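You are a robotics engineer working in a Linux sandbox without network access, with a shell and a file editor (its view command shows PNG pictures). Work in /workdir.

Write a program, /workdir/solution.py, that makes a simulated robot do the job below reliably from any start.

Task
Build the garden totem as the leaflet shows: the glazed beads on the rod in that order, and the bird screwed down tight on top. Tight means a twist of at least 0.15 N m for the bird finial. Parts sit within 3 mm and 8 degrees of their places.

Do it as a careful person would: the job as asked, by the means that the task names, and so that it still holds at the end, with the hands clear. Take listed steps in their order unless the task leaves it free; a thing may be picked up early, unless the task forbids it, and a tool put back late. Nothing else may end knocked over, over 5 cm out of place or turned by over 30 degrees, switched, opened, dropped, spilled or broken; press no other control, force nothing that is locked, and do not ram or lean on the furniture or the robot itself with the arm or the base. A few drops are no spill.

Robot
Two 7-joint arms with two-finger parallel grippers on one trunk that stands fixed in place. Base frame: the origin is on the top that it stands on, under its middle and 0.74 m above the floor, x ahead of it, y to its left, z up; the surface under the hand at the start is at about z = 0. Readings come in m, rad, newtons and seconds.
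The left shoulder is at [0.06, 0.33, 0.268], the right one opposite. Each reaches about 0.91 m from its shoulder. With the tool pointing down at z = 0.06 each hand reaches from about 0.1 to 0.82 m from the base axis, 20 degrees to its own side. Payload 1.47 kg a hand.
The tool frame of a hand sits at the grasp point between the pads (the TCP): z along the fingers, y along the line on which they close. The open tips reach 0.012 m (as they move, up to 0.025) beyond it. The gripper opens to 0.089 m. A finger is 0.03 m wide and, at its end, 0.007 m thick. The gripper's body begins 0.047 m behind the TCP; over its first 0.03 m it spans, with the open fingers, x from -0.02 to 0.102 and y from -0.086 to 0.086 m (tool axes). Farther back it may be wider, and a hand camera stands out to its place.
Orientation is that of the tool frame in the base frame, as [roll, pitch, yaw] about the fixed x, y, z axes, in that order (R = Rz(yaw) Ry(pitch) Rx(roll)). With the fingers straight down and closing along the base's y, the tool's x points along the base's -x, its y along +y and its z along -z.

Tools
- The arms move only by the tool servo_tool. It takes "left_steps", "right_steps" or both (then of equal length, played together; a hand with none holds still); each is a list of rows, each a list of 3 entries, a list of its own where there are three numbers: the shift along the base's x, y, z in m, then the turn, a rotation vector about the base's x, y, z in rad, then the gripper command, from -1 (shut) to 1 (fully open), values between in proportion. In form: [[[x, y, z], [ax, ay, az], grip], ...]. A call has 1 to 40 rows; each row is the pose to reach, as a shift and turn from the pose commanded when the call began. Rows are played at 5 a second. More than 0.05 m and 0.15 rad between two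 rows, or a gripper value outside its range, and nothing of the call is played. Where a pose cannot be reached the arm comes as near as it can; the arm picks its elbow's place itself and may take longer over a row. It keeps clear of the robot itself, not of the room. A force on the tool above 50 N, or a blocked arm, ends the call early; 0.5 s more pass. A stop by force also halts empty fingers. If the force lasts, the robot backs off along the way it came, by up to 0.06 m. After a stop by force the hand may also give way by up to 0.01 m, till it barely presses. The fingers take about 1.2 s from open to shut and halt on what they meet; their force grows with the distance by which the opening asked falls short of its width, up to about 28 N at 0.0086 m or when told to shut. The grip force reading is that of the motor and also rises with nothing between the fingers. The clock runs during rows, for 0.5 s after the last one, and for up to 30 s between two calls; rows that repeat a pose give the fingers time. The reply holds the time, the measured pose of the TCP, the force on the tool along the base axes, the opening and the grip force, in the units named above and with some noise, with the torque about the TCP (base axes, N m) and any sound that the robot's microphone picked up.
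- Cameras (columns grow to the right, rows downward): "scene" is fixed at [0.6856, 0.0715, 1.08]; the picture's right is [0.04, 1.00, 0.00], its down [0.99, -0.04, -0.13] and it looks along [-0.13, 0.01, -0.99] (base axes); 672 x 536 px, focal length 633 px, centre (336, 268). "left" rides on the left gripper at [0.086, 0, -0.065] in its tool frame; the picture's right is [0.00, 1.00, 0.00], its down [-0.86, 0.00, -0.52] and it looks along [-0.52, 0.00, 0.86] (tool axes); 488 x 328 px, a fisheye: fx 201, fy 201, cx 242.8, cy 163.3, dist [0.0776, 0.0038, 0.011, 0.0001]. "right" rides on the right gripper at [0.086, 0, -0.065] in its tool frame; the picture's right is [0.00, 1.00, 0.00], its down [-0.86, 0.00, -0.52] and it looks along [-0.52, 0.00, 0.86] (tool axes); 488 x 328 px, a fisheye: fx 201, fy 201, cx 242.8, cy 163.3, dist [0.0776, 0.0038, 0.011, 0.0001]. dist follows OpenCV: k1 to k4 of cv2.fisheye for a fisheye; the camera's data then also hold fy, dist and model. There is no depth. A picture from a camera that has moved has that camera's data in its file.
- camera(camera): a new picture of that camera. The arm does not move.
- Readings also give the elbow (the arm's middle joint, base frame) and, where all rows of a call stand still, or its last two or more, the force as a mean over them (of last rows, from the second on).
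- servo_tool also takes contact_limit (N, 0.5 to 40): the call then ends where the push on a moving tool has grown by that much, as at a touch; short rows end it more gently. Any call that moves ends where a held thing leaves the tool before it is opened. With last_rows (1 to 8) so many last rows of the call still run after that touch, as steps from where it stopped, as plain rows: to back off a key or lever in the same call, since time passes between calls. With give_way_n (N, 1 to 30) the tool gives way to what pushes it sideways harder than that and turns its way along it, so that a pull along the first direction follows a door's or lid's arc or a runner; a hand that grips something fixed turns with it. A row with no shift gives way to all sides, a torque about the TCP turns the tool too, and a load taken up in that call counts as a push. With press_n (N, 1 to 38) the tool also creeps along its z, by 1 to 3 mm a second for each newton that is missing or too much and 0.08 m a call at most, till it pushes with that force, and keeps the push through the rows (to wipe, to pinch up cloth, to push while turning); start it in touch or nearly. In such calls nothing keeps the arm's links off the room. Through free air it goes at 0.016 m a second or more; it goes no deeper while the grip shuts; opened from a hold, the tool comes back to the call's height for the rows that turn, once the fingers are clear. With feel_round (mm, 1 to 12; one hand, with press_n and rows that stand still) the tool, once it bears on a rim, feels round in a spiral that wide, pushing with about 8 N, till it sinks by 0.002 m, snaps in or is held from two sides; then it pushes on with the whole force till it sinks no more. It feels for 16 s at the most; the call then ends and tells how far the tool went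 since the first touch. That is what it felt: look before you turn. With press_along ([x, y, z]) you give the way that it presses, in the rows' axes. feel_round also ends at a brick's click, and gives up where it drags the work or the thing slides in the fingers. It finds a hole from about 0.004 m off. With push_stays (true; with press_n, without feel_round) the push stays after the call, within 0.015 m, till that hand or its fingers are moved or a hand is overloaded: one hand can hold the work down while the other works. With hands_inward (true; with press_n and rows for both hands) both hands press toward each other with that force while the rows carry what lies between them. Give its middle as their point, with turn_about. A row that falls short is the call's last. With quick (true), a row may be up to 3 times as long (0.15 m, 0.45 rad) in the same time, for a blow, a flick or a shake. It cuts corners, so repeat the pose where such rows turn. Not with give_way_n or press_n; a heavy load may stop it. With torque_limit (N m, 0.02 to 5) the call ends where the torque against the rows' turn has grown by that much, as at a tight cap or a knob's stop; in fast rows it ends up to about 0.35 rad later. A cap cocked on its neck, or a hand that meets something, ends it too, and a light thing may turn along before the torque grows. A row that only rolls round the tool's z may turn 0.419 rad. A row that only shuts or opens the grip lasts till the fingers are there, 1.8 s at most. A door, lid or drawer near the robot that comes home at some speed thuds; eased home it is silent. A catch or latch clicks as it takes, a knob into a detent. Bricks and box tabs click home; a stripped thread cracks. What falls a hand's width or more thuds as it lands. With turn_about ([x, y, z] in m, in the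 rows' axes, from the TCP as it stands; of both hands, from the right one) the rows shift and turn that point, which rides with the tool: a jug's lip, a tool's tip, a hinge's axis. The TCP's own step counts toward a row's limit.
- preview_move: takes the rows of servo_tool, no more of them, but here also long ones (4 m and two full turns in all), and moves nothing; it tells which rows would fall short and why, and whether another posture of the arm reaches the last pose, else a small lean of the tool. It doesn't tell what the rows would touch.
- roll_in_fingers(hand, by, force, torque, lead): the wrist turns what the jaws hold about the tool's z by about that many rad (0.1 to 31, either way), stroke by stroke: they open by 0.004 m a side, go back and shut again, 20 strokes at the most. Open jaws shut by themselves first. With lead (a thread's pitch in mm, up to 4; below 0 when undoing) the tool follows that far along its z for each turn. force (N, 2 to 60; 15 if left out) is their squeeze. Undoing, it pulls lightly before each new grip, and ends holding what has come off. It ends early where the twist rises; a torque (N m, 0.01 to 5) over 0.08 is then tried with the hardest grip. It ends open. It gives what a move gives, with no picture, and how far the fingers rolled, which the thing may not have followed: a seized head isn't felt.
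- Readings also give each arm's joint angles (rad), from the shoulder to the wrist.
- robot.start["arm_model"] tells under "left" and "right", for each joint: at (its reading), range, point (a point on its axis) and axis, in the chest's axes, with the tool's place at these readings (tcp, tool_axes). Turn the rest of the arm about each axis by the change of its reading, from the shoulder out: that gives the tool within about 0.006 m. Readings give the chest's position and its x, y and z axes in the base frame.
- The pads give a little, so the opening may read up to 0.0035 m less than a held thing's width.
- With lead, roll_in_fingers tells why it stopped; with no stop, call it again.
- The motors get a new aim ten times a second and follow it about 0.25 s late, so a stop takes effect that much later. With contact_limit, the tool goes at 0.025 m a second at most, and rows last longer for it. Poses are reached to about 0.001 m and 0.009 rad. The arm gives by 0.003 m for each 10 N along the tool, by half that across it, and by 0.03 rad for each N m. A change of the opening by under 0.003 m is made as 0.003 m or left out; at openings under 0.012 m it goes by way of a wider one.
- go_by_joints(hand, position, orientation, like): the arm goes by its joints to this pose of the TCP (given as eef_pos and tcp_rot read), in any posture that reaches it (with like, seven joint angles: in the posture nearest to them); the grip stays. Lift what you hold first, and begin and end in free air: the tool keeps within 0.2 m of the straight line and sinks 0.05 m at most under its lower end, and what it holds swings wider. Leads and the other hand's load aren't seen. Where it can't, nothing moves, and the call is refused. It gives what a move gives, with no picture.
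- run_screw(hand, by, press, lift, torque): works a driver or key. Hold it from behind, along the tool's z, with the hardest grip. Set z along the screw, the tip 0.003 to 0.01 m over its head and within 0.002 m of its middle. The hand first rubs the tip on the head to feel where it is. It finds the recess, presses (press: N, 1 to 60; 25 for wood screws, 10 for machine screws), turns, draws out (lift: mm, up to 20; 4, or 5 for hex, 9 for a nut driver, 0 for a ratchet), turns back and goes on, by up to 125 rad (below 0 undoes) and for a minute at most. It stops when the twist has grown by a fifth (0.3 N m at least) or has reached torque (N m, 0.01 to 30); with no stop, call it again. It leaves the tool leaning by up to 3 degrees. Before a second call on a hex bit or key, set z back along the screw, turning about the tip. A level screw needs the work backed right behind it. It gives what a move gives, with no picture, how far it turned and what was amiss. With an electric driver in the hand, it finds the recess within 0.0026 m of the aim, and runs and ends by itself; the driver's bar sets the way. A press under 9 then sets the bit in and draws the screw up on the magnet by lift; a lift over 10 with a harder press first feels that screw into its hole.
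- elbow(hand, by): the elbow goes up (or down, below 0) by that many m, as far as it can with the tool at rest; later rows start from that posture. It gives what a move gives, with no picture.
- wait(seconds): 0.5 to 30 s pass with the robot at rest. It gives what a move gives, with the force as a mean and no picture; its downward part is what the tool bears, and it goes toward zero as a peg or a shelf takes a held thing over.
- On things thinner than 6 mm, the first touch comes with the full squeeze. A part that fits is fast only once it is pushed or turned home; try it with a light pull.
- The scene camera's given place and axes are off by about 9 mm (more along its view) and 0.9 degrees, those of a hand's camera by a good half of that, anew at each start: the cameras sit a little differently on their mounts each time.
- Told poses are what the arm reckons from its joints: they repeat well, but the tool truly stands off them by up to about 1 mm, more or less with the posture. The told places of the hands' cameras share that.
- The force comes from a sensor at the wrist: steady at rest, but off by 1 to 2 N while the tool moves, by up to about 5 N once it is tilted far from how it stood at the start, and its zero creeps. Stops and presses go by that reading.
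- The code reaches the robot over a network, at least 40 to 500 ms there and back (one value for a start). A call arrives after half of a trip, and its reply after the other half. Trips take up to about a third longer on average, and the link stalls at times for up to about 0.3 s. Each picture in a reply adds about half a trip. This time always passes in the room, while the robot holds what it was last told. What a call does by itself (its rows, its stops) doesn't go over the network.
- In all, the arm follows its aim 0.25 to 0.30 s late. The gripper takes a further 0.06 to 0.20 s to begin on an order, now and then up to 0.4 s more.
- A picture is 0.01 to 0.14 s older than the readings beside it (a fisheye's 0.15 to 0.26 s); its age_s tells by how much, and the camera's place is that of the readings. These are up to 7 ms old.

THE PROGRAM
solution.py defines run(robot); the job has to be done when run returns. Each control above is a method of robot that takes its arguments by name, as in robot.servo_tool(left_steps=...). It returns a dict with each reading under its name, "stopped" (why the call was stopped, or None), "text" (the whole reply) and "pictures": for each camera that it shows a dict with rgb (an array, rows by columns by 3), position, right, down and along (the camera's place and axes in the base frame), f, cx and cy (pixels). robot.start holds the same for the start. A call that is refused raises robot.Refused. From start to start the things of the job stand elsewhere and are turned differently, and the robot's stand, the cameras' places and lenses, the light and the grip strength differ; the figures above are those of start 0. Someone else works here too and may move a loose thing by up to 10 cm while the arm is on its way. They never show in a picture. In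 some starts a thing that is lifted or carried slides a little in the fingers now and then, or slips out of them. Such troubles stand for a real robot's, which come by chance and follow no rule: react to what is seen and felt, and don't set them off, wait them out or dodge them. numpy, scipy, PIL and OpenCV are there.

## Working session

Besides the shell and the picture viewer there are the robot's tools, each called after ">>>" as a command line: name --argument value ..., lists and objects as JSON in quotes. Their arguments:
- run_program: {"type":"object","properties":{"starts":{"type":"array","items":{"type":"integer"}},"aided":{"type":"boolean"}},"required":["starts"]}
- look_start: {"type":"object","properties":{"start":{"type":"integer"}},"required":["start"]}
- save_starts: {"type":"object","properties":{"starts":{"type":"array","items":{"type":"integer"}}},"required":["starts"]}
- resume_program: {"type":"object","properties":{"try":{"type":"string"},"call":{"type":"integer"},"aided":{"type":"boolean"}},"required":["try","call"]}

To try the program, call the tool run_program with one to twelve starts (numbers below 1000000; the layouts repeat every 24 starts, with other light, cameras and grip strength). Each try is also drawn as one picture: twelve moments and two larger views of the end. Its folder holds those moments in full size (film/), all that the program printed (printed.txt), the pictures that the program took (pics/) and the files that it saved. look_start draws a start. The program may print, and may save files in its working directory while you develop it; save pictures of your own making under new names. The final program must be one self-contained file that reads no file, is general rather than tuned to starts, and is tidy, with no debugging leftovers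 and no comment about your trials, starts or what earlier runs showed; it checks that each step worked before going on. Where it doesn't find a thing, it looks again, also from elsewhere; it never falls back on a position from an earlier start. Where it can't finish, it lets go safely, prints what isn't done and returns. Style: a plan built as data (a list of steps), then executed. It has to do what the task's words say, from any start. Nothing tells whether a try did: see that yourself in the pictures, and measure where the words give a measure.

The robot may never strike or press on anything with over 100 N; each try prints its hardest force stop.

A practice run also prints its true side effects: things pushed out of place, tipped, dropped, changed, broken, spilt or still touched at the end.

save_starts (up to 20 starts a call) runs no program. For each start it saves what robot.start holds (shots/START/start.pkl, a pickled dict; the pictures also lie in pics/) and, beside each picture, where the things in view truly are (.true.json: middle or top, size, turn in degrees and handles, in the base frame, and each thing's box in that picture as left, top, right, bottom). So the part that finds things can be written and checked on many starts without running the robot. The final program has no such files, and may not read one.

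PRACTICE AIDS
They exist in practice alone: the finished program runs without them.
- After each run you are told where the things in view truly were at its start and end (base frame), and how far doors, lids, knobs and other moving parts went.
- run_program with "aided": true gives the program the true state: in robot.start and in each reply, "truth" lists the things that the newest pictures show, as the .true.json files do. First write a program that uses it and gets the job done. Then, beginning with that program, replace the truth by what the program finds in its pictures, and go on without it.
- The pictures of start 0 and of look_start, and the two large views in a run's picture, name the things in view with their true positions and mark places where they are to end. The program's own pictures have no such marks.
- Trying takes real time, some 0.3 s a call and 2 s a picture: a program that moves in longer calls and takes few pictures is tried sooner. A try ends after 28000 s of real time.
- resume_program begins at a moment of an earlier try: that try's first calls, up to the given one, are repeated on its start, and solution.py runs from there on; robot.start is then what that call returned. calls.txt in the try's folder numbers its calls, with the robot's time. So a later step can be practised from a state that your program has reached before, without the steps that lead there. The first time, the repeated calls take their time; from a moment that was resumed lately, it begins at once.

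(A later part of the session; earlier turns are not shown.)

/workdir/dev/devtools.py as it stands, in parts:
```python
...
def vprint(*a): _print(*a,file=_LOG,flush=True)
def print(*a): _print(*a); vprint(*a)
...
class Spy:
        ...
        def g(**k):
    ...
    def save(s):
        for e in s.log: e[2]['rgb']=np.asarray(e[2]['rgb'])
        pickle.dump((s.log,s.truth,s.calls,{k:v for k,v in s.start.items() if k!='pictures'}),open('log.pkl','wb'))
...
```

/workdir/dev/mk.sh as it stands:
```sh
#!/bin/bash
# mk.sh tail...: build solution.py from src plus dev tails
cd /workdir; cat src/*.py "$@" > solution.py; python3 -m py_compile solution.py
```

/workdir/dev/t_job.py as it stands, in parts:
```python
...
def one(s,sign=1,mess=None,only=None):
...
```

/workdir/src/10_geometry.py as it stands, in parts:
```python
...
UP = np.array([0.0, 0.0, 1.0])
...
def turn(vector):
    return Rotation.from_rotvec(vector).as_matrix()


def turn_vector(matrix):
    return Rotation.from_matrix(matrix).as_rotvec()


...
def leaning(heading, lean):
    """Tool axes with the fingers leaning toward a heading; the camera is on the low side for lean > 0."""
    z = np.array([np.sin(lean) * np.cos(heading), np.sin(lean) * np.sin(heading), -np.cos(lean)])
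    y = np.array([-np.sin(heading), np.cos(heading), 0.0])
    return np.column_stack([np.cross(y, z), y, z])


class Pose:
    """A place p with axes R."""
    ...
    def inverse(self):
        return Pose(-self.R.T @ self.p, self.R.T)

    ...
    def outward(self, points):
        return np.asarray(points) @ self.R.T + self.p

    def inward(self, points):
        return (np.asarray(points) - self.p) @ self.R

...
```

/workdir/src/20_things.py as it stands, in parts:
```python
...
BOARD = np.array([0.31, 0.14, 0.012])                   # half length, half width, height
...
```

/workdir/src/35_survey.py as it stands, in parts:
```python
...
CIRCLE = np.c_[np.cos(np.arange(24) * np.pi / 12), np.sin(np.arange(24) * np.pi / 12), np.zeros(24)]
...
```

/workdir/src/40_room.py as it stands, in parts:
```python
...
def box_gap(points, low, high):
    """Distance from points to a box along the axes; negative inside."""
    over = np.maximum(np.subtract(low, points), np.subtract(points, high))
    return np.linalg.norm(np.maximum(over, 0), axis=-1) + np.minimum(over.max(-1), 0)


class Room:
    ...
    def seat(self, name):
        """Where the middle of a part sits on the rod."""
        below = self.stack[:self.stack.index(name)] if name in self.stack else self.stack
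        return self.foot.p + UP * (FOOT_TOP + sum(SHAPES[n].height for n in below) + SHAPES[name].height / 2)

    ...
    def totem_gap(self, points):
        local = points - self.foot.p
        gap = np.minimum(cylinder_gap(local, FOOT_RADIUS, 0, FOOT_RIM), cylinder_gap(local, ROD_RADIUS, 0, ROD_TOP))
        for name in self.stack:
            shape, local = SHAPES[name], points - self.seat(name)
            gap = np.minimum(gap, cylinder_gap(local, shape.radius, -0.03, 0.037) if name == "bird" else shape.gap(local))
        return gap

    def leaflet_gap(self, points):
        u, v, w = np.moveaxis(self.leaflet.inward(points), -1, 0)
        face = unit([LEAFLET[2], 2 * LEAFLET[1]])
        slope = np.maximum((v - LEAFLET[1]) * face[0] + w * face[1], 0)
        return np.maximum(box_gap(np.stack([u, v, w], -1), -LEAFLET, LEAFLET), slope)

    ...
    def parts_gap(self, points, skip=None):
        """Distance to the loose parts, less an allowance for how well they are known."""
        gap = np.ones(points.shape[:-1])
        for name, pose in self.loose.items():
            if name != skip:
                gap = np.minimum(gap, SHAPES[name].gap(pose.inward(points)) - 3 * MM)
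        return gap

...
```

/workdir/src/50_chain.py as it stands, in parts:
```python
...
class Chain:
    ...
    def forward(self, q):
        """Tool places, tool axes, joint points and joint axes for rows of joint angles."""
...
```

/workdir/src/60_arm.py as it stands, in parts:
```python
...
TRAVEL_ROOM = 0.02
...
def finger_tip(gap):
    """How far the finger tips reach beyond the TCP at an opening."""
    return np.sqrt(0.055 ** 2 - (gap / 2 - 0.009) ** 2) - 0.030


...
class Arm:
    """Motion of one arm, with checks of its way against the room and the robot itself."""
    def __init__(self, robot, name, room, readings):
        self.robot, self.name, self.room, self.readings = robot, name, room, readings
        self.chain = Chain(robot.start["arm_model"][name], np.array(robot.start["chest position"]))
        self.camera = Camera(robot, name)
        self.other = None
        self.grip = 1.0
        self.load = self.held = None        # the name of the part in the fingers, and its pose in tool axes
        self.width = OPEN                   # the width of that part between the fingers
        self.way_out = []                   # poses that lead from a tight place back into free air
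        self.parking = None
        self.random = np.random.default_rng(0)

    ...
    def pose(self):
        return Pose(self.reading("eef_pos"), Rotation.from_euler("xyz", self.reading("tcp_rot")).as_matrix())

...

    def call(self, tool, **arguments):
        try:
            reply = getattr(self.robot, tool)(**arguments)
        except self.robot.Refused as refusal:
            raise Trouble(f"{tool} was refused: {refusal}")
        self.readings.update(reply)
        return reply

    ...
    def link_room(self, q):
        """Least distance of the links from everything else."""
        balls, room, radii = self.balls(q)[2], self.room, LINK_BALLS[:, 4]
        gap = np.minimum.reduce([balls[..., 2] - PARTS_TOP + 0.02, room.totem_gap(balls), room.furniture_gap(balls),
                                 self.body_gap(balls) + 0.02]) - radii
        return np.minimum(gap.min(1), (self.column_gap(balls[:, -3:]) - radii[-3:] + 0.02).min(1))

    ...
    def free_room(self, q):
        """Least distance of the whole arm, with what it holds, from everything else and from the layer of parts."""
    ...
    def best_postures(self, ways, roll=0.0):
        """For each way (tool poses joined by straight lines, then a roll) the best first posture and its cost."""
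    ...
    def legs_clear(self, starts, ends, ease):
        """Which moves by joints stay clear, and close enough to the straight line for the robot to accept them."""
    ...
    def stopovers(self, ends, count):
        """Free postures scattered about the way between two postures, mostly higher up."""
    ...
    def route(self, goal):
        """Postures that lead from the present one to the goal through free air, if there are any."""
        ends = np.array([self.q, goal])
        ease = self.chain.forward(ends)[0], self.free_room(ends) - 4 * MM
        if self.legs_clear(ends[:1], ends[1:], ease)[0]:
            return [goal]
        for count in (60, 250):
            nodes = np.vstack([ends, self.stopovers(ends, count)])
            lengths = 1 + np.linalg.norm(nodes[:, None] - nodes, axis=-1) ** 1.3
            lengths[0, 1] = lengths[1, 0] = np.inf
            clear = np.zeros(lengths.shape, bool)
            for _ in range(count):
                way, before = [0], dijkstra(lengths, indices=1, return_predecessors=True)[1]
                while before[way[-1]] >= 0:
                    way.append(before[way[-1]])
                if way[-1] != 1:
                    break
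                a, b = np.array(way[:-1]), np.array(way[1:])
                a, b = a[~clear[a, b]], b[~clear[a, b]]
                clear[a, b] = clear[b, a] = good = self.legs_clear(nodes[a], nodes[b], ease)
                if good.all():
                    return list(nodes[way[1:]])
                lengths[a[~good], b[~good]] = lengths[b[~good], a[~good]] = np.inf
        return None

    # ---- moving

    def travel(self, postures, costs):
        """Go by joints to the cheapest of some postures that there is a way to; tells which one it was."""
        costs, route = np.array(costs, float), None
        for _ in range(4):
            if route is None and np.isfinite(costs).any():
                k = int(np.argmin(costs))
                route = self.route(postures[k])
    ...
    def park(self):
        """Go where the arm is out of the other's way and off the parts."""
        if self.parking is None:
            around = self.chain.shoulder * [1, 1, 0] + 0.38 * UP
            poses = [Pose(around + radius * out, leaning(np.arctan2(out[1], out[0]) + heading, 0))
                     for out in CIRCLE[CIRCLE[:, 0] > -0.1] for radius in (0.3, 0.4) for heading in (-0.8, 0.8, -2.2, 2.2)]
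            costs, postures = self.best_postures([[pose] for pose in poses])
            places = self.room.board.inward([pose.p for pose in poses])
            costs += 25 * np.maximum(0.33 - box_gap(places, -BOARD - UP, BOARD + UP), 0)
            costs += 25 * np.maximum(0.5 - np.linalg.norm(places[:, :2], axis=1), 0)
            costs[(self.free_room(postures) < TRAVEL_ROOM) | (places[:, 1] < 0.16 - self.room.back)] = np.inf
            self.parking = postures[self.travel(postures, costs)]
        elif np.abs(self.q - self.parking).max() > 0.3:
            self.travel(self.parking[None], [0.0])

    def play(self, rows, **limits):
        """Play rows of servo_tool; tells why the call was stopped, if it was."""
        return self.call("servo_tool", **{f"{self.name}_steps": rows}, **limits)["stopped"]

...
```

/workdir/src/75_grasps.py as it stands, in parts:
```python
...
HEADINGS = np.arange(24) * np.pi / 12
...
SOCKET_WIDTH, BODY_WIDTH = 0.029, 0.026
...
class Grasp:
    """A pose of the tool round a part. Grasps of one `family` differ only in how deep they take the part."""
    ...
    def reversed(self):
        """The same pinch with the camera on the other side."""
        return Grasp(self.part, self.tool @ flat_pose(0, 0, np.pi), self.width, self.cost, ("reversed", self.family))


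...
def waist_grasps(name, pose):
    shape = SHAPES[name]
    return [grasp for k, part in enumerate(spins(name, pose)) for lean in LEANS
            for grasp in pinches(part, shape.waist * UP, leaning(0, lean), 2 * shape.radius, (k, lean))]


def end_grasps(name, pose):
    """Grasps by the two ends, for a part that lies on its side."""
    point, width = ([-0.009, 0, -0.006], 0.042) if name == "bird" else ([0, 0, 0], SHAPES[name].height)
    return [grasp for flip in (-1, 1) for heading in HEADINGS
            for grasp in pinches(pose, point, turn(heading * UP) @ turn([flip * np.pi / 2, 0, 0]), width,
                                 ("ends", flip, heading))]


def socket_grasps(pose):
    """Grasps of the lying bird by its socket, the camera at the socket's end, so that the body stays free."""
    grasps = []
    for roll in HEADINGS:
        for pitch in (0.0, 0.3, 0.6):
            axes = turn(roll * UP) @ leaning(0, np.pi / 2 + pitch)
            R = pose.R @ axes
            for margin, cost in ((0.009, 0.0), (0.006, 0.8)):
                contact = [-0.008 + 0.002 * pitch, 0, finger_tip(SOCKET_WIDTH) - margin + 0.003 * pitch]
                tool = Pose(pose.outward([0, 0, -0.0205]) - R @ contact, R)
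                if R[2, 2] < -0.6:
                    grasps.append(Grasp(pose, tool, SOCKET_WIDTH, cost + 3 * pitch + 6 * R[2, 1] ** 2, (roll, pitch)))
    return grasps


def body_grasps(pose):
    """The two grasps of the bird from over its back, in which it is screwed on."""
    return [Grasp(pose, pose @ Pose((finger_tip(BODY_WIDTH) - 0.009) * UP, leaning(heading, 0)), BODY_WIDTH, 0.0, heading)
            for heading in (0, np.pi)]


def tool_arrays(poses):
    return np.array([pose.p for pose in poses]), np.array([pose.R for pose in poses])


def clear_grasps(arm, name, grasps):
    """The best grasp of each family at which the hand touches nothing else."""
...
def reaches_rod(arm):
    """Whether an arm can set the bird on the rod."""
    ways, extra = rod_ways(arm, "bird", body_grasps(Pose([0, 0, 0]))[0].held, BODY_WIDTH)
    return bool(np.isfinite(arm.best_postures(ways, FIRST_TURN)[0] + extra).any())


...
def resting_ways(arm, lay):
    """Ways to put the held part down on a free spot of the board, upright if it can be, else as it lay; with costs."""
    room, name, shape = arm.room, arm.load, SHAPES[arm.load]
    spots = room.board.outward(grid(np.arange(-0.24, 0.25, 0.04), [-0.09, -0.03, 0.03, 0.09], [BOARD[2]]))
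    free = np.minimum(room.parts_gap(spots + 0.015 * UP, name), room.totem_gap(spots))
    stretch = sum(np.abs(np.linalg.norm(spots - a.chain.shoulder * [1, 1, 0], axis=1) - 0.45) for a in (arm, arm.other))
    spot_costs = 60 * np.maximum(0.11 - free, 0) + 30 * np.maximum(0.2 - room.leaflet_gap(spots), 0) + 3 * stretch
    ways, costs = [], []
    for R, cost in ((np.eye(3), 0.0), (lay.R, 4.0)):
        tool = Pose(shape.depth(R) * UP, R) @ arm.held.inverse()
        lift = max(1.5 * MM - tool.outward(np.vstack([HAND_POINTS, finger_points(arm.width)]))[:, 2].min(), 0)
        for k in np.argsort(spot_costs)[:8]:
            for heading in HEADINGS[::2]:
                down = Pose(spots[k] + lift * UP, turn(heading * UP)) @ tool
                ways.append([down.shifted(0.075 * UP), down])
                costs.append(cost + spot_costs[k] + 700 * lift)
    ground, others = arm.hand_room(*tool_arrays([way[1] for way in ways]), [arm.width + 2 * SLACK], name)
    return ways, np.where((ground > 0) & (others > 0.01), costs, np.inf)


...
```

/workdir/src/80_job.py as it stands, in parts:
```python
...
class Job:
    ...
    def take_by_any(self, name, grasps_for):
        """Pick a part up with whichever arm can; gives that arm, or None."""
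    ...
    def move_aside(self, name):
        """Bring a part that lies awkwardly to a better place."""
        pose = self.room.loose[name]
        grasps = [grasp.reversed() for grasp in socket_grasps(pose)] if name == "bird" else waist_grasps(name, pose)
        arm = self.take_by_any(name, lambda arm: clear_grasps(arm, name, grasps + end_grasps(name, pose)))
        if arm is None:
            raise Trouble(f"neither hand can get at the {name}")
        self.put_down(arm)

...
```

```bash
cd /workdir && cat > /tmp/d.py <<'E'
__name__='x'; exec(open('/workdir/dev/t_job.py').read())
_ma=Job.move_aside
def ma(s,n):
    P=s.room.loose[n]; print(P.p,P.R[:,0],s.room.foot.p)
    for a in s.arms:
        a.other.park()
        G=body_grasps(P); print(a.name,reaches_rod(a),len(clear_grasps(a,n,G)),a.best_postures([g.way() for g in G])[0])
    _ma(s,n)
Job.move_aside=ma
one(7)
E
python3 /tmp/d.py
```

```text
[ 0.54 -0.15  0.04] [0. 1. 0.] [0.43 0.09 0.  ]
left True 2 [inf inf]
right False 2 [1.09 0.79]
Trouble in the step 'screw the bird down tight': neither hand can get at the bird
[ 0.54 -0.15  0.04] [0. 1. 0.] [0.43 0.09 0.  ]
left True 2 [inf inf]
right False 2 [1.09 0.79]
Trouble in the step 'screw the bird down tight': neither hand can get at the bird
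7 1 drum:l40 c0.6 g7 o32 | disc:r40 c3.8 g1 o82 | ball:r-60 c1.0 g4 o16 | flut:l-45 c2.8 g2 o99 | cone:l33 c3.8 g2 o99 | barr:r90 c0.7 g3 o83 | bird:l c0.0 g6 o99 | bird:r c0.0 g107 o68 | DOWN tilt0 | FAILED screw the bird down tight legs 55 t 12
```

```bash
cd /workdir && cat > /tmp/d.py <<'E'
__name__='x'; exec(open('/workdir/dev/t_job.py').read())
_r=Arm.route
def route(a,goal):
    t=time.time(); w=_r(a,goal)
    if w is None:
        e=np.array([a.q,goal]); print('NOROUTE',a.name,e,a.chain.forward(e)[0],a.free_room(e),a.link_room(e),'other',a.other.pose.p,len(a.stopovers(e,250)),'%.1fs'%(time.time()-t))
    return w
Arm.route=route
for s in (6,10): one(s)
E
python3 /tmp/d.py
```

```text
NOROUTE right [[ 1.87 -1.13 -0.8   2.45 -1.04  1.19 -2.48]
 [ 1.46  0.3  -2.62  1.86  0.15  1.54 -1.08]] [[ 0.37 -0.07  0.33]
 [ 0.26 -0.68  0.38]] [0.03 0.07] [0.09 0.07] other [0.26 0.68 0.38] 211 1.5s
Trouble in the step 'take the hands away': the right arm finds no clear way
6 1 drum:l33 c1.0 g7 o46 | disc:r40 c3.4 g1 o50 | ball:r33 c1.0 g3 o40 | flut:l-45 c2.7 g2 o99 | cone:r33 c3.7 g2 o99 | barr:r0 c0.6 g4 o99 | bird:l c0.0 g4 o28 | bird:r c0.0 g61 o99 legs 62 t 15
NOROUTE left [[ 2.17 -1.22 -0.98  2.26 -0.99  1.29 -2.54]
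 [ 1.26  0.29 -2.67  1.86  0.13  1.54 -2.46]] [[0.38 0.03 0.32]
 [0.16 0.72 0.38]] [0.03 0.04] [0.08 0.04] other [ 0.42 -0.06  0.21] 173 1.0s
Trouble in the step 'screw the bird down tight': the left arm finds no clear way
NOROUTE left [[ 1.57 -1.05 -0.56  2.56 -0.93  1.22 -2.18]
 [ 1.26  0.29 -2.67  1.86  0.13  1.54 -2.46]] [[0.35 0.12 0.33]
 [0.16 0.72 0.38]] [0.03 0.04] [0.05 0.04] other [ 0.34 -0.61  0.38] 182 1.1s
Trouble in the step 'take the hands away': the left arm finds no clear way
10 1 drum:l33 c1.1 g7 o15 | disc:r33 c3.4 g1 o29 | ball:r33 c0.6 g4 o99 | flut:l33 c2.6 g2 o15 | cone:l-30 c3.6 g2 o37 | barr:l0 c0.5 g4 o99 | bird:l c0.0 g6 o18 | bird:r c0.0 g97 o99 | DOWN tilt0 | bird:r c0.0 g18 o99 legs 69 t 13
```

```bash
cd /workdir && python3 - <<'E'
p='/workdir/src/60_arm.py'; s=open(p).read()
a=s.index("        for count in (60, 250):"); b=s.index("    # ---- moving")
s=s[:a]+'''        for count in (30, 120, 400):
            nodes = np.vstack([ends, self.stopovers(ends, count)])
            lengths = 1 + np.linalg.norm(nodes[:, None] - nodes, axis=-1) ** 1.3
            clear = np.zeros(lengths.shape, bool)
            a, b = np.repeat([0, 1], len(nodes)), np.tile(np.arange(len(nodes)), 2)
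            for _ in range(count):
                clear[a, b] = clear[b, a] = good = self.legs_clear(nodes[a], nodes[b], ease)
                lengths[a[~good], b[~good]] = lengths[b[~good], a[~good]] = np.inf
                way, before = [0], dijkstra(lengths, indices=1, return_predecessors=True)[1]
                while before[way[-1]] >= 0:
                    way.append(before[way[-1]])
                if way[-1] != 1:
                    break
                a, b = np.array(way[:-1]), np.array(way[1:])
                a, b = a[~clear[a, b]], b[~clear[a, b]]
                if not len(a):
                    return list(nodes[way[1:]])
        return None

'''+s[b:]
a=s.index("        if self.parking is None:"); b=s.index("    def play(")
s=s[:a]+'''        if self.parked:
            return
        around = self.chain.shoulder * [1, 1, 0] + 0.38 * UP
        poses = [Pose(around + radius * out, leaning(np.arctan2(out[1], out[0]) + heading, 0))
                 for out in CIRCLE[CIRCLE[:, 0] > -0.1] for radius in (0.3, 0.4) for heading in (-0.8, 0.8, -2.2, 2.2)]
        costs, postures = self.best_postures([[pose] for pose in poses])
        places = self.room.board.inward([pose.p for pose in poses])
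        costs += 25 * np.maximum(0.33 - box_gap(places, -BOARD - UP, BOARD + UP), 0)
        costs += 25 * np.maximum(0.5 - np.linalg.norm(places[:, :2], axis=1), 0)
        costs[(self.free_room(postures) < TRAVEL_ROOM) | (places[:, 1] < 0.16 - self.room.back)] = np.inf
        self.travel(postures, costs)
        self.parked = True

'''+s[b:]
s=s.replace("        self.parking = None\n","        self.parked = False\n")
s=s.replace('''    def call(self, tool, **arguments):
        try:''','''    def call(self, tool, **arguments):
        self.parked = False
        try:''')
open(p,'w').write(s)

p='/workdir/src/75_grasps.py'; s=open(p).read()
a=s.index("def socket_grasps("); b=s.index("def body_grasps(")
s=s[:a]+'''def socket_grasps(pose, pitches=(0.0, 0.3, 0.6)):
    """Grasps of the lying bird by its socket, the camera at the socket's end; a pitch leans the hand off the body."""
    grasps = []
    for roll in HEADINGS:
        for pitch in pitches:
            R = pose.R @ turn(roll * UP) @ leaning(0, np.pi / 2 + pitch)
            for margin, cost in ((0.009, 0.0), (0.006, 0.8), (0.0035, 1.6)):
                contact = [-0.009 + 0.002 * pitch, 0, finger_tip(SOCKET_WIDTH) - margin + 0.003 * pitch]
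                tool = Pose(pose.outward([0, 0, -0.0205]) - R @ contact, R)
                if R[2, 2] < -0.6:
                    grasps.append(Grasp(pose, tool, SOCKET_WIDTH, cost + 3 * abs(pitch) + 6 * R[2, 1] ** 2, (roll, pitch)))
    return grasps


'''+s[b:]
s=s.replace('''def tool_arrays(''','''def all_grasps(name, pose):
    """Every way to hold a part, whatever can be done with it then."""
    if name != "bird":
        return waist_grasps(name, pose) + end_grasps(name, pose)
    by_socket = socket_grasps(pose, (-0.45, -0.25, 0.0, 0.3, 0.6))
    return by_socket + [grasp.reversed() for grasp in by_socket] + body_grasps(pose) + end_grasps(name, pose)


def tool_arrays(''')
s=s.replace('''    free = np.minimum(room.parts_gap(spots + 0.015 * UP, name), room.totem_gap(spots))
    stretch = sum(np.abs(np.linalg.norm(spots - a.chain.shoulder * [1, 1, 0], axis=1) - 0.45) for a in (arm, arm.other))
    spot_costs = 60 * np.maximum(0.11 - free, 0) + 30 * np.maximum(0.2 - room.leaflet_gap(spots), 0) + 3 * stretch
''','''    free = np.minimum.reduce([room.parts_gap(spots + 0.015 * UP), room.totem_gap(spots), room.leaflet_gap(spots) - 0.06])
    stretch = np.abs([np.linalg.norm((spots - a.chain.shoulder)[:, :2], axis=1) - 0.44 for a in (arm, arm.other)])
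    spot_costs = 60 * np.maximum(0.09 - free, 0) + np.dot([20, 60], np.maximum(stretch - 0.14, 0)) + stretch.sum(0)
''')
s=s.replace("np.argsort(spot_costs)[:8]","np.argsort(spot_costs)[:12]")
open(p,'w').write(s)
p='/workdir/src/80_job.py'; s=open(p).read()
s=s.replace('''        pose = self.room.loose[name]
        grasps = [grasp.reversed() for grasp in socket_grasps(pose)] if name == "bird" else waist_grasps(name, pose)
        arm = self.take_by_any(name, lambda arm: clear_grasps(arm, name, grasps + end_grasps(name, pose)))
''','''        arm = self.take_by_any(name, lambda arm: clear_grasps(arm, name, all_grasps(name, self.room.loose[name])))
''')
open(p,'w').write(s)
E
export OMP_NUM_THREADS=1 OPENBLAS_NUM_THREADS=1; cat > dev/t_bird.py <<'E'
__name__='x'; exec(open('/workdir/dev/t_job.py').read())
for s in [0,1,26]+list(range(3,24)): one(s,int(sys.argv[1]),only=['bird'])
E
(timeout 550 python3 dev/t_bird.py 1 > /tmp/a.txt 2>&1 &) ; timeout 550 python3 dev/t_bird.py -1 > /tmp/b.txt 2>&1; sleep 15; cat /tmp/a.txt /tmp/b.txt | grep -v "bird:[lr] c0.0 g[3-9] o[0-9]* | bird:[lr] c0.0 g[0-9]* o[0-9]* legs"
```

```text
0 1 bird:l c0.2 g4 o94 | bird:r c0.0 g50 o99 legs 20 t 4
3 1 bird:l c0.0 g7 o99 | bird:r c0.0 g66 o99 | DOWN tilt0 | bird:l c0.0 g18 o99 legs 30 t 6
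8 1 bird:r('ends', 1, np.float64 c1.6 g5 o71 | DOWN tilt77 | bird:r c1.5 g2 o73 | bird:l c0.0 g79 o99 legs 33 t 7
9 1 bird:l c0.0 g6 o99 | bird:r c0.0 g75 o99 | DOWN tilt0 | bird:l c0.0 g18 o95 legs 28 t 6
12 1 bird:r c0.5 g3 o99 | bird:l c0.0 g54 o99 legs 21 t 5
13 1 bird:l c2.2 g3 o99 | bird:r c0.0 g109 o83 | DOWN tilt0 | bird:l c0.0 g18 o99 legs 32 t 7
14 1 bird:r c1.9 g3 o99 | DOWN tilt83 | bird:r c0.5 g3 o64 | bird:l c0.0 g95 o99 legs 35 t 9
15 1 bird:l c0.0 g7 o95 | bird:r c0.0 g21 o99 | DOWN tilt0 | bird:l c0.0 g18 o95 legs 27 t 5
18 1 bird:l c1.5 g3 o19 | bird:r c0.0 g90 o58 legs 27 t 3
19 1 bird:l c0.0 g7 o99 | bird:r c0.0 g87 o99 | DOWN tilt0 | bird:l c0.0 g18 o99 legs 27 t 6
Trouble in the step 'screw the bird down tight': neither hand can get at the bird
Trouble in the step 'screw the bird down tight': neither hand can get at the bird
0 -1 FAILED screw the bird down tight legs 9 t 1
26 -1 bird:r c2.8 g2 o99 | bird:l c0.0 g81 o99 legs 21 t 5
3 -1 bird:l c0.0 g7 o79 | bird:r c0.0 g115 o99 | DOWN tilt0 | bird:l c0.0 g18 o99 legs 30 t 5
6 -1 bird:l('ends', -1, np.float6 c4.1 g4 o3 | DOWN tilt94 | bird:l c1.6 g1 o99 | bird:r c0.0 g96 o99 legs 34 t 5
Trouble in the step 'screw the bird down tight': neither hand can get at the bird
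Trouble in the step 'screw the bird down tight': neither hand can get at the bird
8 -1 FAILED screw the bird down tight legs 12 t 1
9 -1 bird:l c0.0 g6 o94 | bird:r c0.0 g82 o99 | DOWN tilt0 | bird:l c0.0 g18 o91 legs 27 t 4
Trouble in the step 'screw the bird down tight': neither hand can get at the bird
Trouble in the step 'screw the bird down tight': neither hand can get at the bird
10 -1 FAILED screw the bird down tight legs 10 t 1
12 -1 bird:r c0.0 g10 o99 | bird:l c0.0 g91 o99 legs 19 t 3
Trouble in the step 'screw the bird down tight': neither hand can get at the bird
Trouble in the step 'screw the bird down tight': neither hand can get at the bird
13 -1 FAILED screw the bird down tight legs 8 t 1
Trouble in the step 'screw the bird down tight': neither hand can get at the bird
Trouble in the step 'screw the bird down tight': neither hand can get at the bird
14 -1 FAILED screw the bird down tight legs 12 t 1
15 -1 bird:l c0.0 g7 o99 | bird:r c0.0 g115 o99 | DOWN tilt0 | bird:l c0.0 g18 o99 legs 29 t 7
18 -1 bird:l c4.2 g2 o99 | bird:r c0.0 g84 o45 legs 27 t 6
19 -1 bird:l c0.0 g7 o99 | bird:r c0.0 g21 o99 | DOWN tilt0 | bird:l c0.0 g18 o87 legs 27 t 6
Trouble in the step 'screw the bird down tight': neither hand can get at the bird
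Trouble in the step 'screw the bird down tight': neither hand can get at the bird
20 -1 FAILED screw the bird down tight legs 17 t 5
21 -1 bird:l c2.1 g3 o99 | bird:r c0.0 g36 o99 legs 24 t 4
23 -1 bird:l c0.0 g11 o99 | bird:r c0.0 g157 o99 legs 26 t 4
```

```bash
cd /workdir && df -h . | tail -1; du -sh runs; ls runs/013_start48 runs/013_start48/pics | head -20; cat > dev/tail_job.py <<'E'
_run=run
def wrap(cls,name,after,tag=None):
    f=getattr(cls,name)
    def g(s,*a,**k):
        spy=s.robot if hasattr(s,'robot') else s.scout.robot
        if tag: old=spy.tag; spy.tag=tag(*a); vprint('>>',name,spy.tag)
        pre=after(s,spy,a,None,True) if after else None
        try: r=f(s,*a,**k)
        finally:
            if tag: spy.tag=old
        if after: after(s,spy,a,r,False)
        return r
    setattr(cls,name,g)
def mm(v): return (np.asarray(v)*1e3).round(1)
def terr(spy,n,p): return mm(p-spy.truth[n]['centre']) if n in spy.truth else None
_fits=[]
_Fit=Fit
class Fit(_Fit):
    def __init__(s,*a,**k): _Fit.__init__(s,*a,**k); _fits.append(s); del _fits[:-3]
def a_load(s,spy,a,r,pre):
    arm=a[0]
    if pre: arm._h=arm.held; return
    f=max(_fits[-2:],key=lambda f:f.quality); h=arm.pose.inverse()@f.pose; d=arm._h.inverse()@h; P=arm.pose@arm.held
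    vprint('## load',arm.load,arm.name,'change',mm(d.p),np.degrees(turn_vector(d.R)).round(1),'q %.2f'%f.quality,'err old',terr(spy,arm.load,(arm.pose@arm._h).p),'new',terr(spy,arm.load,P.p),'tilt old %.1f fit %.1f'%(np.degrees((arm.pose@arm._h).tilt),np.degrees(f.pose.tilt)),'true',spy.truth.get(arm.load,{}).get('tilt'))
wrap(Job,'sight_load',a_load)
def a_foot(s,spy,a,r,pre):
    if not pre: vprint('## foot',r,'q %.2f'%_fits[-1].quality,'err',terr(spy,'foot',_fits[-1].pose.p+.12*UP),spy.truth.get('foot',{}).get('centre'))
wrap(Scout,'sight_foot',a_foot)
def a_loc(s,spy,a,r,pre):
    if not pre: vprint('## locate',a[0],r.p,'err',terr(spy,a[0],r.p),'tilt %.0f'%np.degrees(r.tilt),spy.truth.get(a[0],{}).get('tilt'))
wrap(Scout,'locate',a_loc,lambda n:'locate '+n)
def a_rod(s,spy,a,r,pre):
    if not pre: vprint('## on_rod',a[0],len(a[1]),r and ('q %.2f'%r.quality,mm(r.pose.p-s.room.seat(a[0])),'true',terr(spy,a[0],s.room.seat(a[0]))))
wrap(Scout,'on_rod',a_rod)
def a_close(s,spy,a,r,pre):
    arm,n,g=a
    if pre: vprint('## grasp',n,arm.name,g.family,'cost %.1f'%g.cost,'prefit q %.2f'%_fits[-1].quality,mm(_fits[-1].pose.p-g.part.p))
    else: vprint('## gap',n,mm(arm.gap-g.width),'miss',mm(arm.pose.p-g.tool.p))
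wrap(Job,'close_on',a_close)
def a_survey(s,spy,a,r,pre):
    if not pre: vprint('## survey foot',terr(spy,'foot',s.room.foot.p+.12*UP))
wrap(Job,'survey',a_survey,lambda:'cal')
for n in('take','put_down','hand_over','set_on_rod','lower','start_thread','tighten','steady_foot','grip_on_rod'):
    wrap(Job,n,None,lambda *a,n=n:n+' '+str(getattr(a[0],'load',None) or (a[1] if len(a)>1 else '')))
wrap(Job,'confirm',None,lambda n,*a:'confirm '+n)
def run(robot):
    spy=Spy(robot)
    try: _run(spy)
    finally:
        print('t',spy.last['t'],'calls',spy.n,'pics',len(spy.log),'cpu %.0f'%time.process_time()); spy.save()
E
dev/mk.sh dev/devtools.py dev/tail_job.py
```

```text
/dev/vda        252G  2.0G   80G   3% /
464M	runs
runs/013_start48:
calls.txt
film
film.png
log.pkl
log.txt
pics
printed.txt
solution.py

runs/013_start48/pics:
000_left.json
000_left.png
000_right.json
000_right.png
000_scene.json
000_scene.png
005_scene.json
005_scene.png
009_left.json
```

>>> run_program --starts '[1,5,3]' --aided true

```text
start 1: the program ran to its end; ended at 560 s after 297 calls; force stops 0; side effects: none; picture: runs/014_start1/film.png
truly, at the start (base frame, m): ribbed drum bead middle [0.413, 0.119, 0.031], turned 1.0 degrees; disc bead middle [0.473, -0.263, 0.02], turned -179.0 degrees; ball bead middle [0.572, -0.274, 0.032], turned 88.0 degrees; fluted bead middle [0.516, 0.31, 0.017], turned -151.0 degrees; cone bead middle [0.517, 0.174, 0.029], turned -89.0 degrees; barrel bead middle [0.501, 0.104, 0.025], turned -41.0 degrees; bird finial middle [0.407, 0.252, 0.026], turned -137.0 degrees; lozenge bead middle [0.385, -0.255, 0.029], turned 90.0 degrees; totem foot middle [0.435, -0.01, 0.12], turned 90.0 degrees; totem ware board middle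 [0.455, -0.01, 0.006], turned 90.0 degrees; garden totem leaflet middle [0.174, -0.04, 0.133], turned 86.0 degrees
truly, at the end (base frame, m): ribbed drum bead middle [0.389, -0.184, 0.031], turned 143.0 degrees; disc bead middle [0.473, -0.263, 0.02], turned -179.0 degrees; ball bead middle [0.572, -0.274, 0.032], turned 88.0 degrees; fluted bead middle [0.516, 0.31, 0.017], turned -151.0 degrees; cone bead middle [0.517, 0.174, 0.029], turned -89.0 degrees; barrel bead middle [0.501, 0.104, 0.025], turned -41.0 degrees; bird finial middle [0.407, 0.252, 0.026], turned -137.0 degrees
Trouble in the step 'find the foot and the parts': the right camera's pictures do not agree
Trouble in the step 'put the drum bead on the rod': the drum sticks on the rod
Trouble in the step 'put the drum bead on the rod': the drum sticks on the rod
Trouble in the step 'put the drum bead on the rod': the drum sticks on the rod
Trouble in the step 'put the drum bead on the rod': the drum sticks on the rod
Trouble in the step 'put the drum bead on the rod': the fingers did not close on the drum as expected
Trouble in the step 'put the drum bead on the rod': the right hand was stopped on its way out
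Not done: put the drum bead on the rod
Not done: put the disc bead on the rod
Not done: put the ball bead on the rod
Not done: put the fluted bead on the rod
Not done: put the cone bead on the rod
Not done: put the barrel bead on the rod
Not done: screw the bird down tight
t 560.0 calls 297 pics 55 cpu 26

start 5: the program ran to its end; ended at 551 s after 344 calls; force stops 0; side effects: totem disc is still touched; picture: runs/014_start5/film.png
truly, at the start (base frame, m): ribbed drum bead middle [0.5, 0.068, 0.031], turned 127.0 degrees; disc bead middle [0.584, -0.282, 0.02], turned 110.0 degrees; ball bead middle [0.499, -0.302, 0.032], turned 2.0 degrees; fluted bead middle [0.473, 0.184, 0.021], turned -21.0 degrees; cone bead middle [0.583, -0.125, 0.029], turned -8.0 degrees; barrel bead middle [0.572, -0.403, 0.025], turned -125.0 degrees; bird finial middle [0.349, 0.073, 0.026], turned 47.0 degrees; lozenge bead middle [0.385, -0.355, 0.029], turned 90.0 degrees; totem foot middle [0.435, -0.11, 0.12], turned 90.0 degrees; totem ware board middle [0.455, -0.11, 0.006], turned 90.0 degrees; garden totem leaflet middle [0.176, -0.009, 0.133], turned 92.0 degrees
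truly, at the end (base frame, m): ribbed drum bead middle [0.434, -0.11, 0.063], turned 173.0 degrees; disc bead middle [0.493, -0.169, 0.27], turned 125.0 degrees; ball bead middle [0.499, -0.302, 0.032], turned 2.0 degrees; fluted bead middle [0.473, 0.184, 0.021], turned -21.0 degrees; cone bead middle [0.583, -0.125, 0.029], turned -8.0 degrees; barrel bead middle [0.572, -0.403, 0.025], turned -125.0 degrees; bird finial middle [0.349, 0.073, 0.026], turned 47.0 degrees; totem foot middle [0.435, -0.11, 0.12], turned 90.0 degrees; totem ware board middle [0.455, -0.11, 0.006], turned 90.0 degrees; lozenge bead middle [0.385, -0.355, 0.029], turned 90.0 degrees; garden totem leaflet middle [0.176, -0.009, 0.133], turned 92.0 degrees
d: it found no way there; nothing moved
Trouble in the step 'put the drum bead on the rod': the drum sticks on the rod
Trouble in the step 'put the drum bead on the rod': the drum sticks on the rod
Trouble in the step 'put the disc bead on the rod': the disc does not go onto the rod
   [314] go_by_joints REFUSED it found no way there; nothing moved
Trouble in the step 'put the disc bead on the rod': go_by_joints was refused: it found no way there; nothing moved
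   [317] go_by_joints REFUSED it found no way there; nothing moved
Trouble in the step 'put the disc bead on the rod': go_by_joints was refused: it found no way there; nothing moved
   [320] go_by_joints REFUSED it found no way there; nothing moved
Trouble in the step 'put the disc bead on the rod': go_by_joints was refused: it found no way there; nothing moved
   [323] go_by_joints REFUSED it found no way there; nothing moved
Trouble in the step 'put the disc bead on the rod': go_by_joints was refused: it found no way there; nothing moved
   [326] go_by_joints REFUSED it found no way there; nothing moved
Trouble in the step 'put the disc bead on the rod': go_by_joints was refused: it found no way there; nothing moved
   [329] go_by_joints REFUSED it found no way there; nothing moved
Trouble in the step 'take the hands away': go_by_joints was refused: it found no way there; nothing moved
   [332] go_by_joints REFUSED it found no way there; nothing moved
Trouble in the step 'take the hands away': go_by_joints was refused: it found no way there; nothing moved
   [335] go_by_joints REFUSED it found no way there; nothing moved
Trouble in the step 'take the hands away': go_by_joints was refused: it found no way there; nothing moved
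   [338] go_by_joints REFUSED it found no way there; nothing moved
Trouble in the step 'take the hands away': go_by_joints was refused: it found no way there; nothing moved
   [341] go_by_joints REFUSED it found no way there; nothing moved
Trouble in the step 'take the hands away': go_by_joints was refused: it found no way there; nothing moved
   [344] go_by_joints REFUSED it found no way there; nothing moved
Trouble in the step 'take the hands away': go_by_joints was refused: it found no way there; nothing moved
Not done: put the disc bead on the rod
Not done: put the ball bead on the rod
Not done: put the fluted bead on the rod
Not done: put the cone bead on the rod
Not done: put the barrel bead on the rod
Not done: screw the bird down tight
t 549.7 calls 344 pics 67 cpu 27

start 3: the program ran to its end; ended at 1178 s after 681 calls; force stops 0; side effects: none; picture: runs/014_start3/film.png
truly, at the start (base frame, m): ribbed drum bead middle [0.426, 0.362, 0.026], turned -92.0 degrees; disc bead middle [0.842, 0.341, 0.02], turned 107.0 degrees; ball bead middle [0.62, 0.07, 0.032], turned -81.0 degrees; fluted bead middle [0.574, 0.351, 0.019], turned -117.0 degrees; cone bead middle [0.437, 0.146, 0.029], turned 162.0 degrees; barrel bead middle [0.684, 0.223, 0.025], turned -160.0 degrees; bird finial middle [0.319, 0.201, 0.026], turned -130.0 degrees; garden totem leaflet middle [0.591, -0.125, 0.133], turned -177.0 degrees; totem foot middle [0.56, 0.185, 0.12], turned -180.0 degrees; totem ware board middle [0.56, 0.205, 0.006], turned -180.0 degrees
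truly, at the end (base frame, m): ribbed drum bead middle [0.56, 0.182, 0.063], turned -179.0 degrees; disc bead middle [0.56, 0.183, 0.09], turned -50.0 degrees; ball bead middle [0.561, 0.182, 0.118], turned -67.0 degrees; fluted bead middle [0.56, 0.182, 0.147], turned -163.0 degrees; cone bead middle [0.561, 0.182, 0.172], turned -94.0 degrees; barrel bead middle [0.56, 0.182, 0.202], turned -176.0 degrees; bird finial middle [0.56, 0.183, 0.242], turned 6.0 degrees; garden totem leaflet middle [0.591, -0.125, 0.133], turned -177.0 degrees
Trouble in the step 'put the drum bead on the rod': the drum does not go onto the rod
Trouble in the step 'put the drum bead on the rod': the drum sticks on the rod
Trouble in the step 'put the disc bead on the rod': the disc sticks on the rod
Trouble in the step 'put the cone bead on the rod': the cone sticks on the rod
Trouble in the step 'screw the bird down tight': the right hand was stopped on its way out
The totem is built and the bird is tight.
t 1177.5 calls 681 pics 108 cpu 45
```

```bash
cd /workdir && grep -n "##\|>>\|Trouble" runs/014_start3/log.txt | cut -c1-190 | head -90
```

```text
4:>> survey cal
49:## survey foot [-0.1 -0.6  0. ]
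50:>> locate locate drum
58:## locate drum [0.4258 0.3616 0.0274] err [-0.2 -0.4  1.4] tilt 21 19
59:>> take take drum
64:## grasp drum left (0, np.float64(0.8726646259971648)) cost 0.5 prefit q 0.67 [-0.   0.7 -0.4]
67:## gap drum -0.4 miss [ 0.  -0.2  0.3]
71:## load drum left change [13.3 -1.8 -2.9] [1.1 1.6 0. ] q 0.49 err old [-0.3 -0.4  1.9] new [-0.9 11.  -5.6] tilt old 21.2 fit 22.8 true 19
72:>> set_on_rod set_on_rod drum
77:## foot True q 0.76 err [-1.3 -2.1  0. ] [0.56, 0.185, 0.12]
78:## load drum left change [-2.6  1.5  2.6] [-0.  13.7 -0. ] q 0.43 err old [ 5.5 10.  -2.2] new [4.1 7.8 0.4] tilt old 0.1 fit 13.7 true 2
85:## load drum left change [-0.7  1.1  0.1] [ 1.4 -0.5 -0. ] q 0.42 err old [4.  7.8 2.1] new [3.6 7.1 2.2] tilt old 0.2 fit 1.4 true 16
94:## load drum left change [ 0.4  0.9 -0.4] [ 0.8  0.  -0. ] q 0.45 err old [4.1 6.9 2.7] new [4.3 7.3 2.4] tilt old 0.1 fit 0.9 true 16
101:## load drum left change [ 0.5  1.3 -0.1] [ 0.5 -0.1 -0. ] q 0.42 err old [4.5 7.2 2.8] new [4.7 7.6 2.7] tilt old 0.1 fit 0.6 true 16
110:## load drum left change [-1.3  1.  -0.4] [ 2.1 -1.4 -0. ] q 0.41 err old [4.7 7.1 2. ] new [4.  6.  1.6] tilt old 0.3 fit 2.9 true 16
119:## load drum left change [-0.   0.8 -0.1] [ 0.4 -0.6 -0. ] q 0.43 err old [4.1 6.4 1.9] new [4.1 6.4 1.8] tilt old 0.3 fit 0.4 true 16
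126:## load drum left change [0.6 1.2 0.1] [ 0.9 -0.3 -0. ] q 0.41 err old [4.1 5.8 2.6] new [4.4 6.3 2.7] tilt old 0.3 fit 0.9 true 16
133:Trouble in the step 'put the drum bead on the rod': the drum does not go onto the rod
137:## load drum left change [0.3 1.1 0.7] [-0.1  0.2  0. ] q 0.43 err old [ 4.5  7.6 -0.2] new [4.8 8.  0.4] tilt old 13.7 fit 13.8 true 2
138:>> put_down put_down drum
144:>> locate locate drum
151:## locate drum [0.3564 0.1011 0.0323] err [-0.6 -0.9  1.3] tilt 0 0
152:>> take take drum
157:## grasp drum left (11, np.float64(0.5759586531581288)) cost 0.9 prefit q 0.71 [-1.2  0.4 -0.5]
160:## gap drum -0.4 miss [0.1 0.4 0.7]
164:## load drum left change [ 2.2 -0.2 -1.4] [ 0.2 -1.2  0. ] q 0.64 err old [-0.6 -0.2  1.9] new [-2.8  0.4  0.5] tilt old 0.2 fit 1.4 true 1
165:>> set_on_rod set_on_rod drum
170:## foot True q 0.76 err [ 0.4 -1.1  0. ] [0.56, 0.185, 0.12]
171:## load drum left change [-0.1 -0.5  0.6] [ 0.4 -0.6  0. ] q 0.67 err old [ 0.4 -2.4  0.1] new [ 0.4 -2.3  0.6] tilt old 0.1 fit 0.8 true 1
177:>> lower lower drum
186:Trouble in the step 'put the drum bead on the rod': the drum sticks on the rod
190:## load drum left change [-0.2 -0.2  0.1] [ 0.1 -0.6  0. ] q 0.70 err old [ 0.3 -2.3  0.6] new [ 0.3 -2.1  0.7] tilt old 0.2 fit 0.4 true 0
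191:>> put_down put_down drum
198:>> locate locate drum
205:## locate drum [0.3975 0.1117 0.0325] err [-0.5 -1.3  1.5] tilt 0 0
206:>> take take drum
211:## grasp drum left (3, np.float64(0.6981317007977318)) cost 1.0 prefit q 0.75 [ 0.3  0.4 -0.9]
214:## gap drum 0.8 miss [-0.2  0.3 -0.2]
218:## load drum left change [ 0.2 -1.   0. ] [-0.2  0.2 -0. ] q 0.46 err old [-0.9  0.1  1.4] new [-0.7  0.2  1.5] tilt old 0.2 fit 0.4 true 0
219:>> set_on_rod set_on_rod drum
223:## foot True q 0.89 err [-1.1 -1.9  0. ] [0.56, 0.185, 0.12]
224:## load drum left change [-0.1 -0.4  0.3] [-0.1 -1.4 -0. ] q 0.47 err old [ 0.1 -0.7  0.7] new [ 0.  -0.8  1. ] tilt old 0.2 fit 1.7 true 0
230:>> lower lower drum
236:>> confirm confirm drum
237:## on_rod drum 1 ('q 0.78', array([1. , 0.9, 0.2]), 'true', array([-1.1, -0.9,  0. ]))
238:>> locate locate disc
246:## locate disc [0.8421 0.3401 0.0209] err [ 0.1 -0.9  0.9] tilt 1 0
247:>> take take disc
252:## grasp disc left (22, np.float64(0.6981317007977318)) cost 2.6 prefit q 0.74 [-0.3  0.4  0.3]
255:## gap disc 1.4 miss [-0.3  0.8  0.6]
259:## load disc left change [ 7.4 -2.5 -0.7] [ 1.2 -0.4 -0. ] q 0.59 err old [-0.2  0.5  1.4] new [ 3.9 -5.6  0.5] tilt old 1.3 fit 0.9 true 0
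260:>> set_on_rod set_on_rod disc
264:## foot True q 0.79 err [ 0.3 -1.5  0. ] [0.56, 0.185, 0.12]
265:## load disc left change [-6.2 -0.2  2.4] [ 3.5 -1.4 -0. ] q 0.41 err old [-1.5 -7.2  1. ] new [ 0.1 -1.2  3.5] tilt old 0.3 fit 3.7 true 1
270:>> lower lower disc
279:Trouble in the step 'put the disc bead on the rod': the disc sticks on the rod
283:## load disc left change [-0.4 -0.1  0.5] [ 3.  -0.5 -0. ] q 0.43 err old [-0.1 -0.9  3.7] new [ 0.  -0.6  4.2] tilt old 0.2 fit 2.9 true 0
284:>> put_down put_down disc
291:>> locate locate disc
298:## locate disc [0.3598 0.1124 0.021 ] err [-0.2 -0.6  1. ] tilt 0 0
299:>> take take disc
304:## grasp disc left (4, np.float64(0.6981317007977318)) cost 2.7 prefit q 0.78 [ 0.1  0.2 -0.6]
307:## gap disc -1.4 miss [-0.8  0.2  0.7]
311:## load disc left change [ 2.8  0.1 -0.1] [-0.2  2.9 -0. ] q 0.37 err old [-0.8 -0.2  1.9] new [0.6 2.3 1.9] tilt old 0.1 fit 3.0 true 0
312:>> set_on_rod set_on_rod disc
316:## foot True q 0.83 err [-0.6 -1.8  0. ] [0.56, 0.185, 0.12]
317:## load disc left change [4.9 0.9 0. ] [-2.4 -2.9 -0. ] q 0.32 err old [1.1 1.3 1.1] new [3.5 5.6 1.1] tilt old 0.1 fit 3.7 true 0
324:## load disc left change [-15.   -2.6  -1.1] [ 6.2 12.   0.2] q 0.31 err old [3.5 5.8 1.8] new [-4.  -7.2  0.8] tilt old 0.1 fit 13.6 true 0
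333:## load disc left change [ 5.5 -0.9  0.7] [-4.  -1.4 -0. ] q 0.32 err old [-3.5 -7.3 -1.3] new [-0.7 -2.4 -0.7] tilt old 0.2 fit 4.3 true 13
341:## load disc left change [-0.2 -1.1  0.7] [-1.  -1.9 -0. ] q 0.38 err old [-1.3 -2.3 -0.6] new [-1.4 -2.4  0.1] tilt old 0.3 fit 2.3 true 11
348:## load disc left change [ 1.1 -0.7  0.2] [-1.2 -1.6  0. ] q 0.39 err old [-1.1 -2.7 -0.1] new [-0.5 -1.7  0.1] tilt old 0.3 fit 2.2 true 11
353:>> lower lower disc
365:>> confirm confirm disc
366:## on_rod disc 1 ('q 0.52', array([-2.6, -1.5,  2.4]), 'true', array([ 0.4, -1.8,  0. ]))
367:>> locate locate ball
374:## locate ball [0.6197 0.0692 0.0329] err [-0.3 -0.8  0.9] tilt 0 0
375:>> take take ball
380:## grasp ball left (2, np.float64(0.5759586531581288)) cost 0.6 prefit q 0.84 [ 0.   0.1 -0.1]
383:## gap ball -0.0 miss [-0.1 -0.1  0.2]
387:## load ball left change [ 0.2 -0.8 -0.4] [ 1.1  0.4 -0. ] q 0.75 err old [-0.1 -0.6  0.6] new [ 0.  -0.5  0.2] tilt old 0.2 fit 1.1 true 1
388:>> set_on_rod set_on_rod ball
392:## foot True q 0.64 err [-0.4 -1.1  0. ] [0.56, 0.185, 0.12]
393:## load ball left change [ 0.4 -0.9  0. ] [-0.2 -0.   0. ] q 0.69 err old [-0.6 -0.7  0.9] new [-0.3 -0.4  0.9] tilt old 0.0 fit 0.2 true 0
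399:>> lower lower ball
405:>> confirm confirm ball
406:## on_rod ball 1 ('q 0.85', array([ 1.4, -0.1,  0.6]), 'true', array([-0.4, -0.1,  0. ]))
407:>> locate locate fluted
417:## locate fluted [0.5737 0.3503 0.0195] err [-0.3 -0.7  0.5] tilt 33 29
418:>> take take fluted
423:## grasp fluted left (1, np.float64(0.8726646259971648)) cost 1.5 prefit q 0.60 [ 0.5 -1.1  2.1]
```

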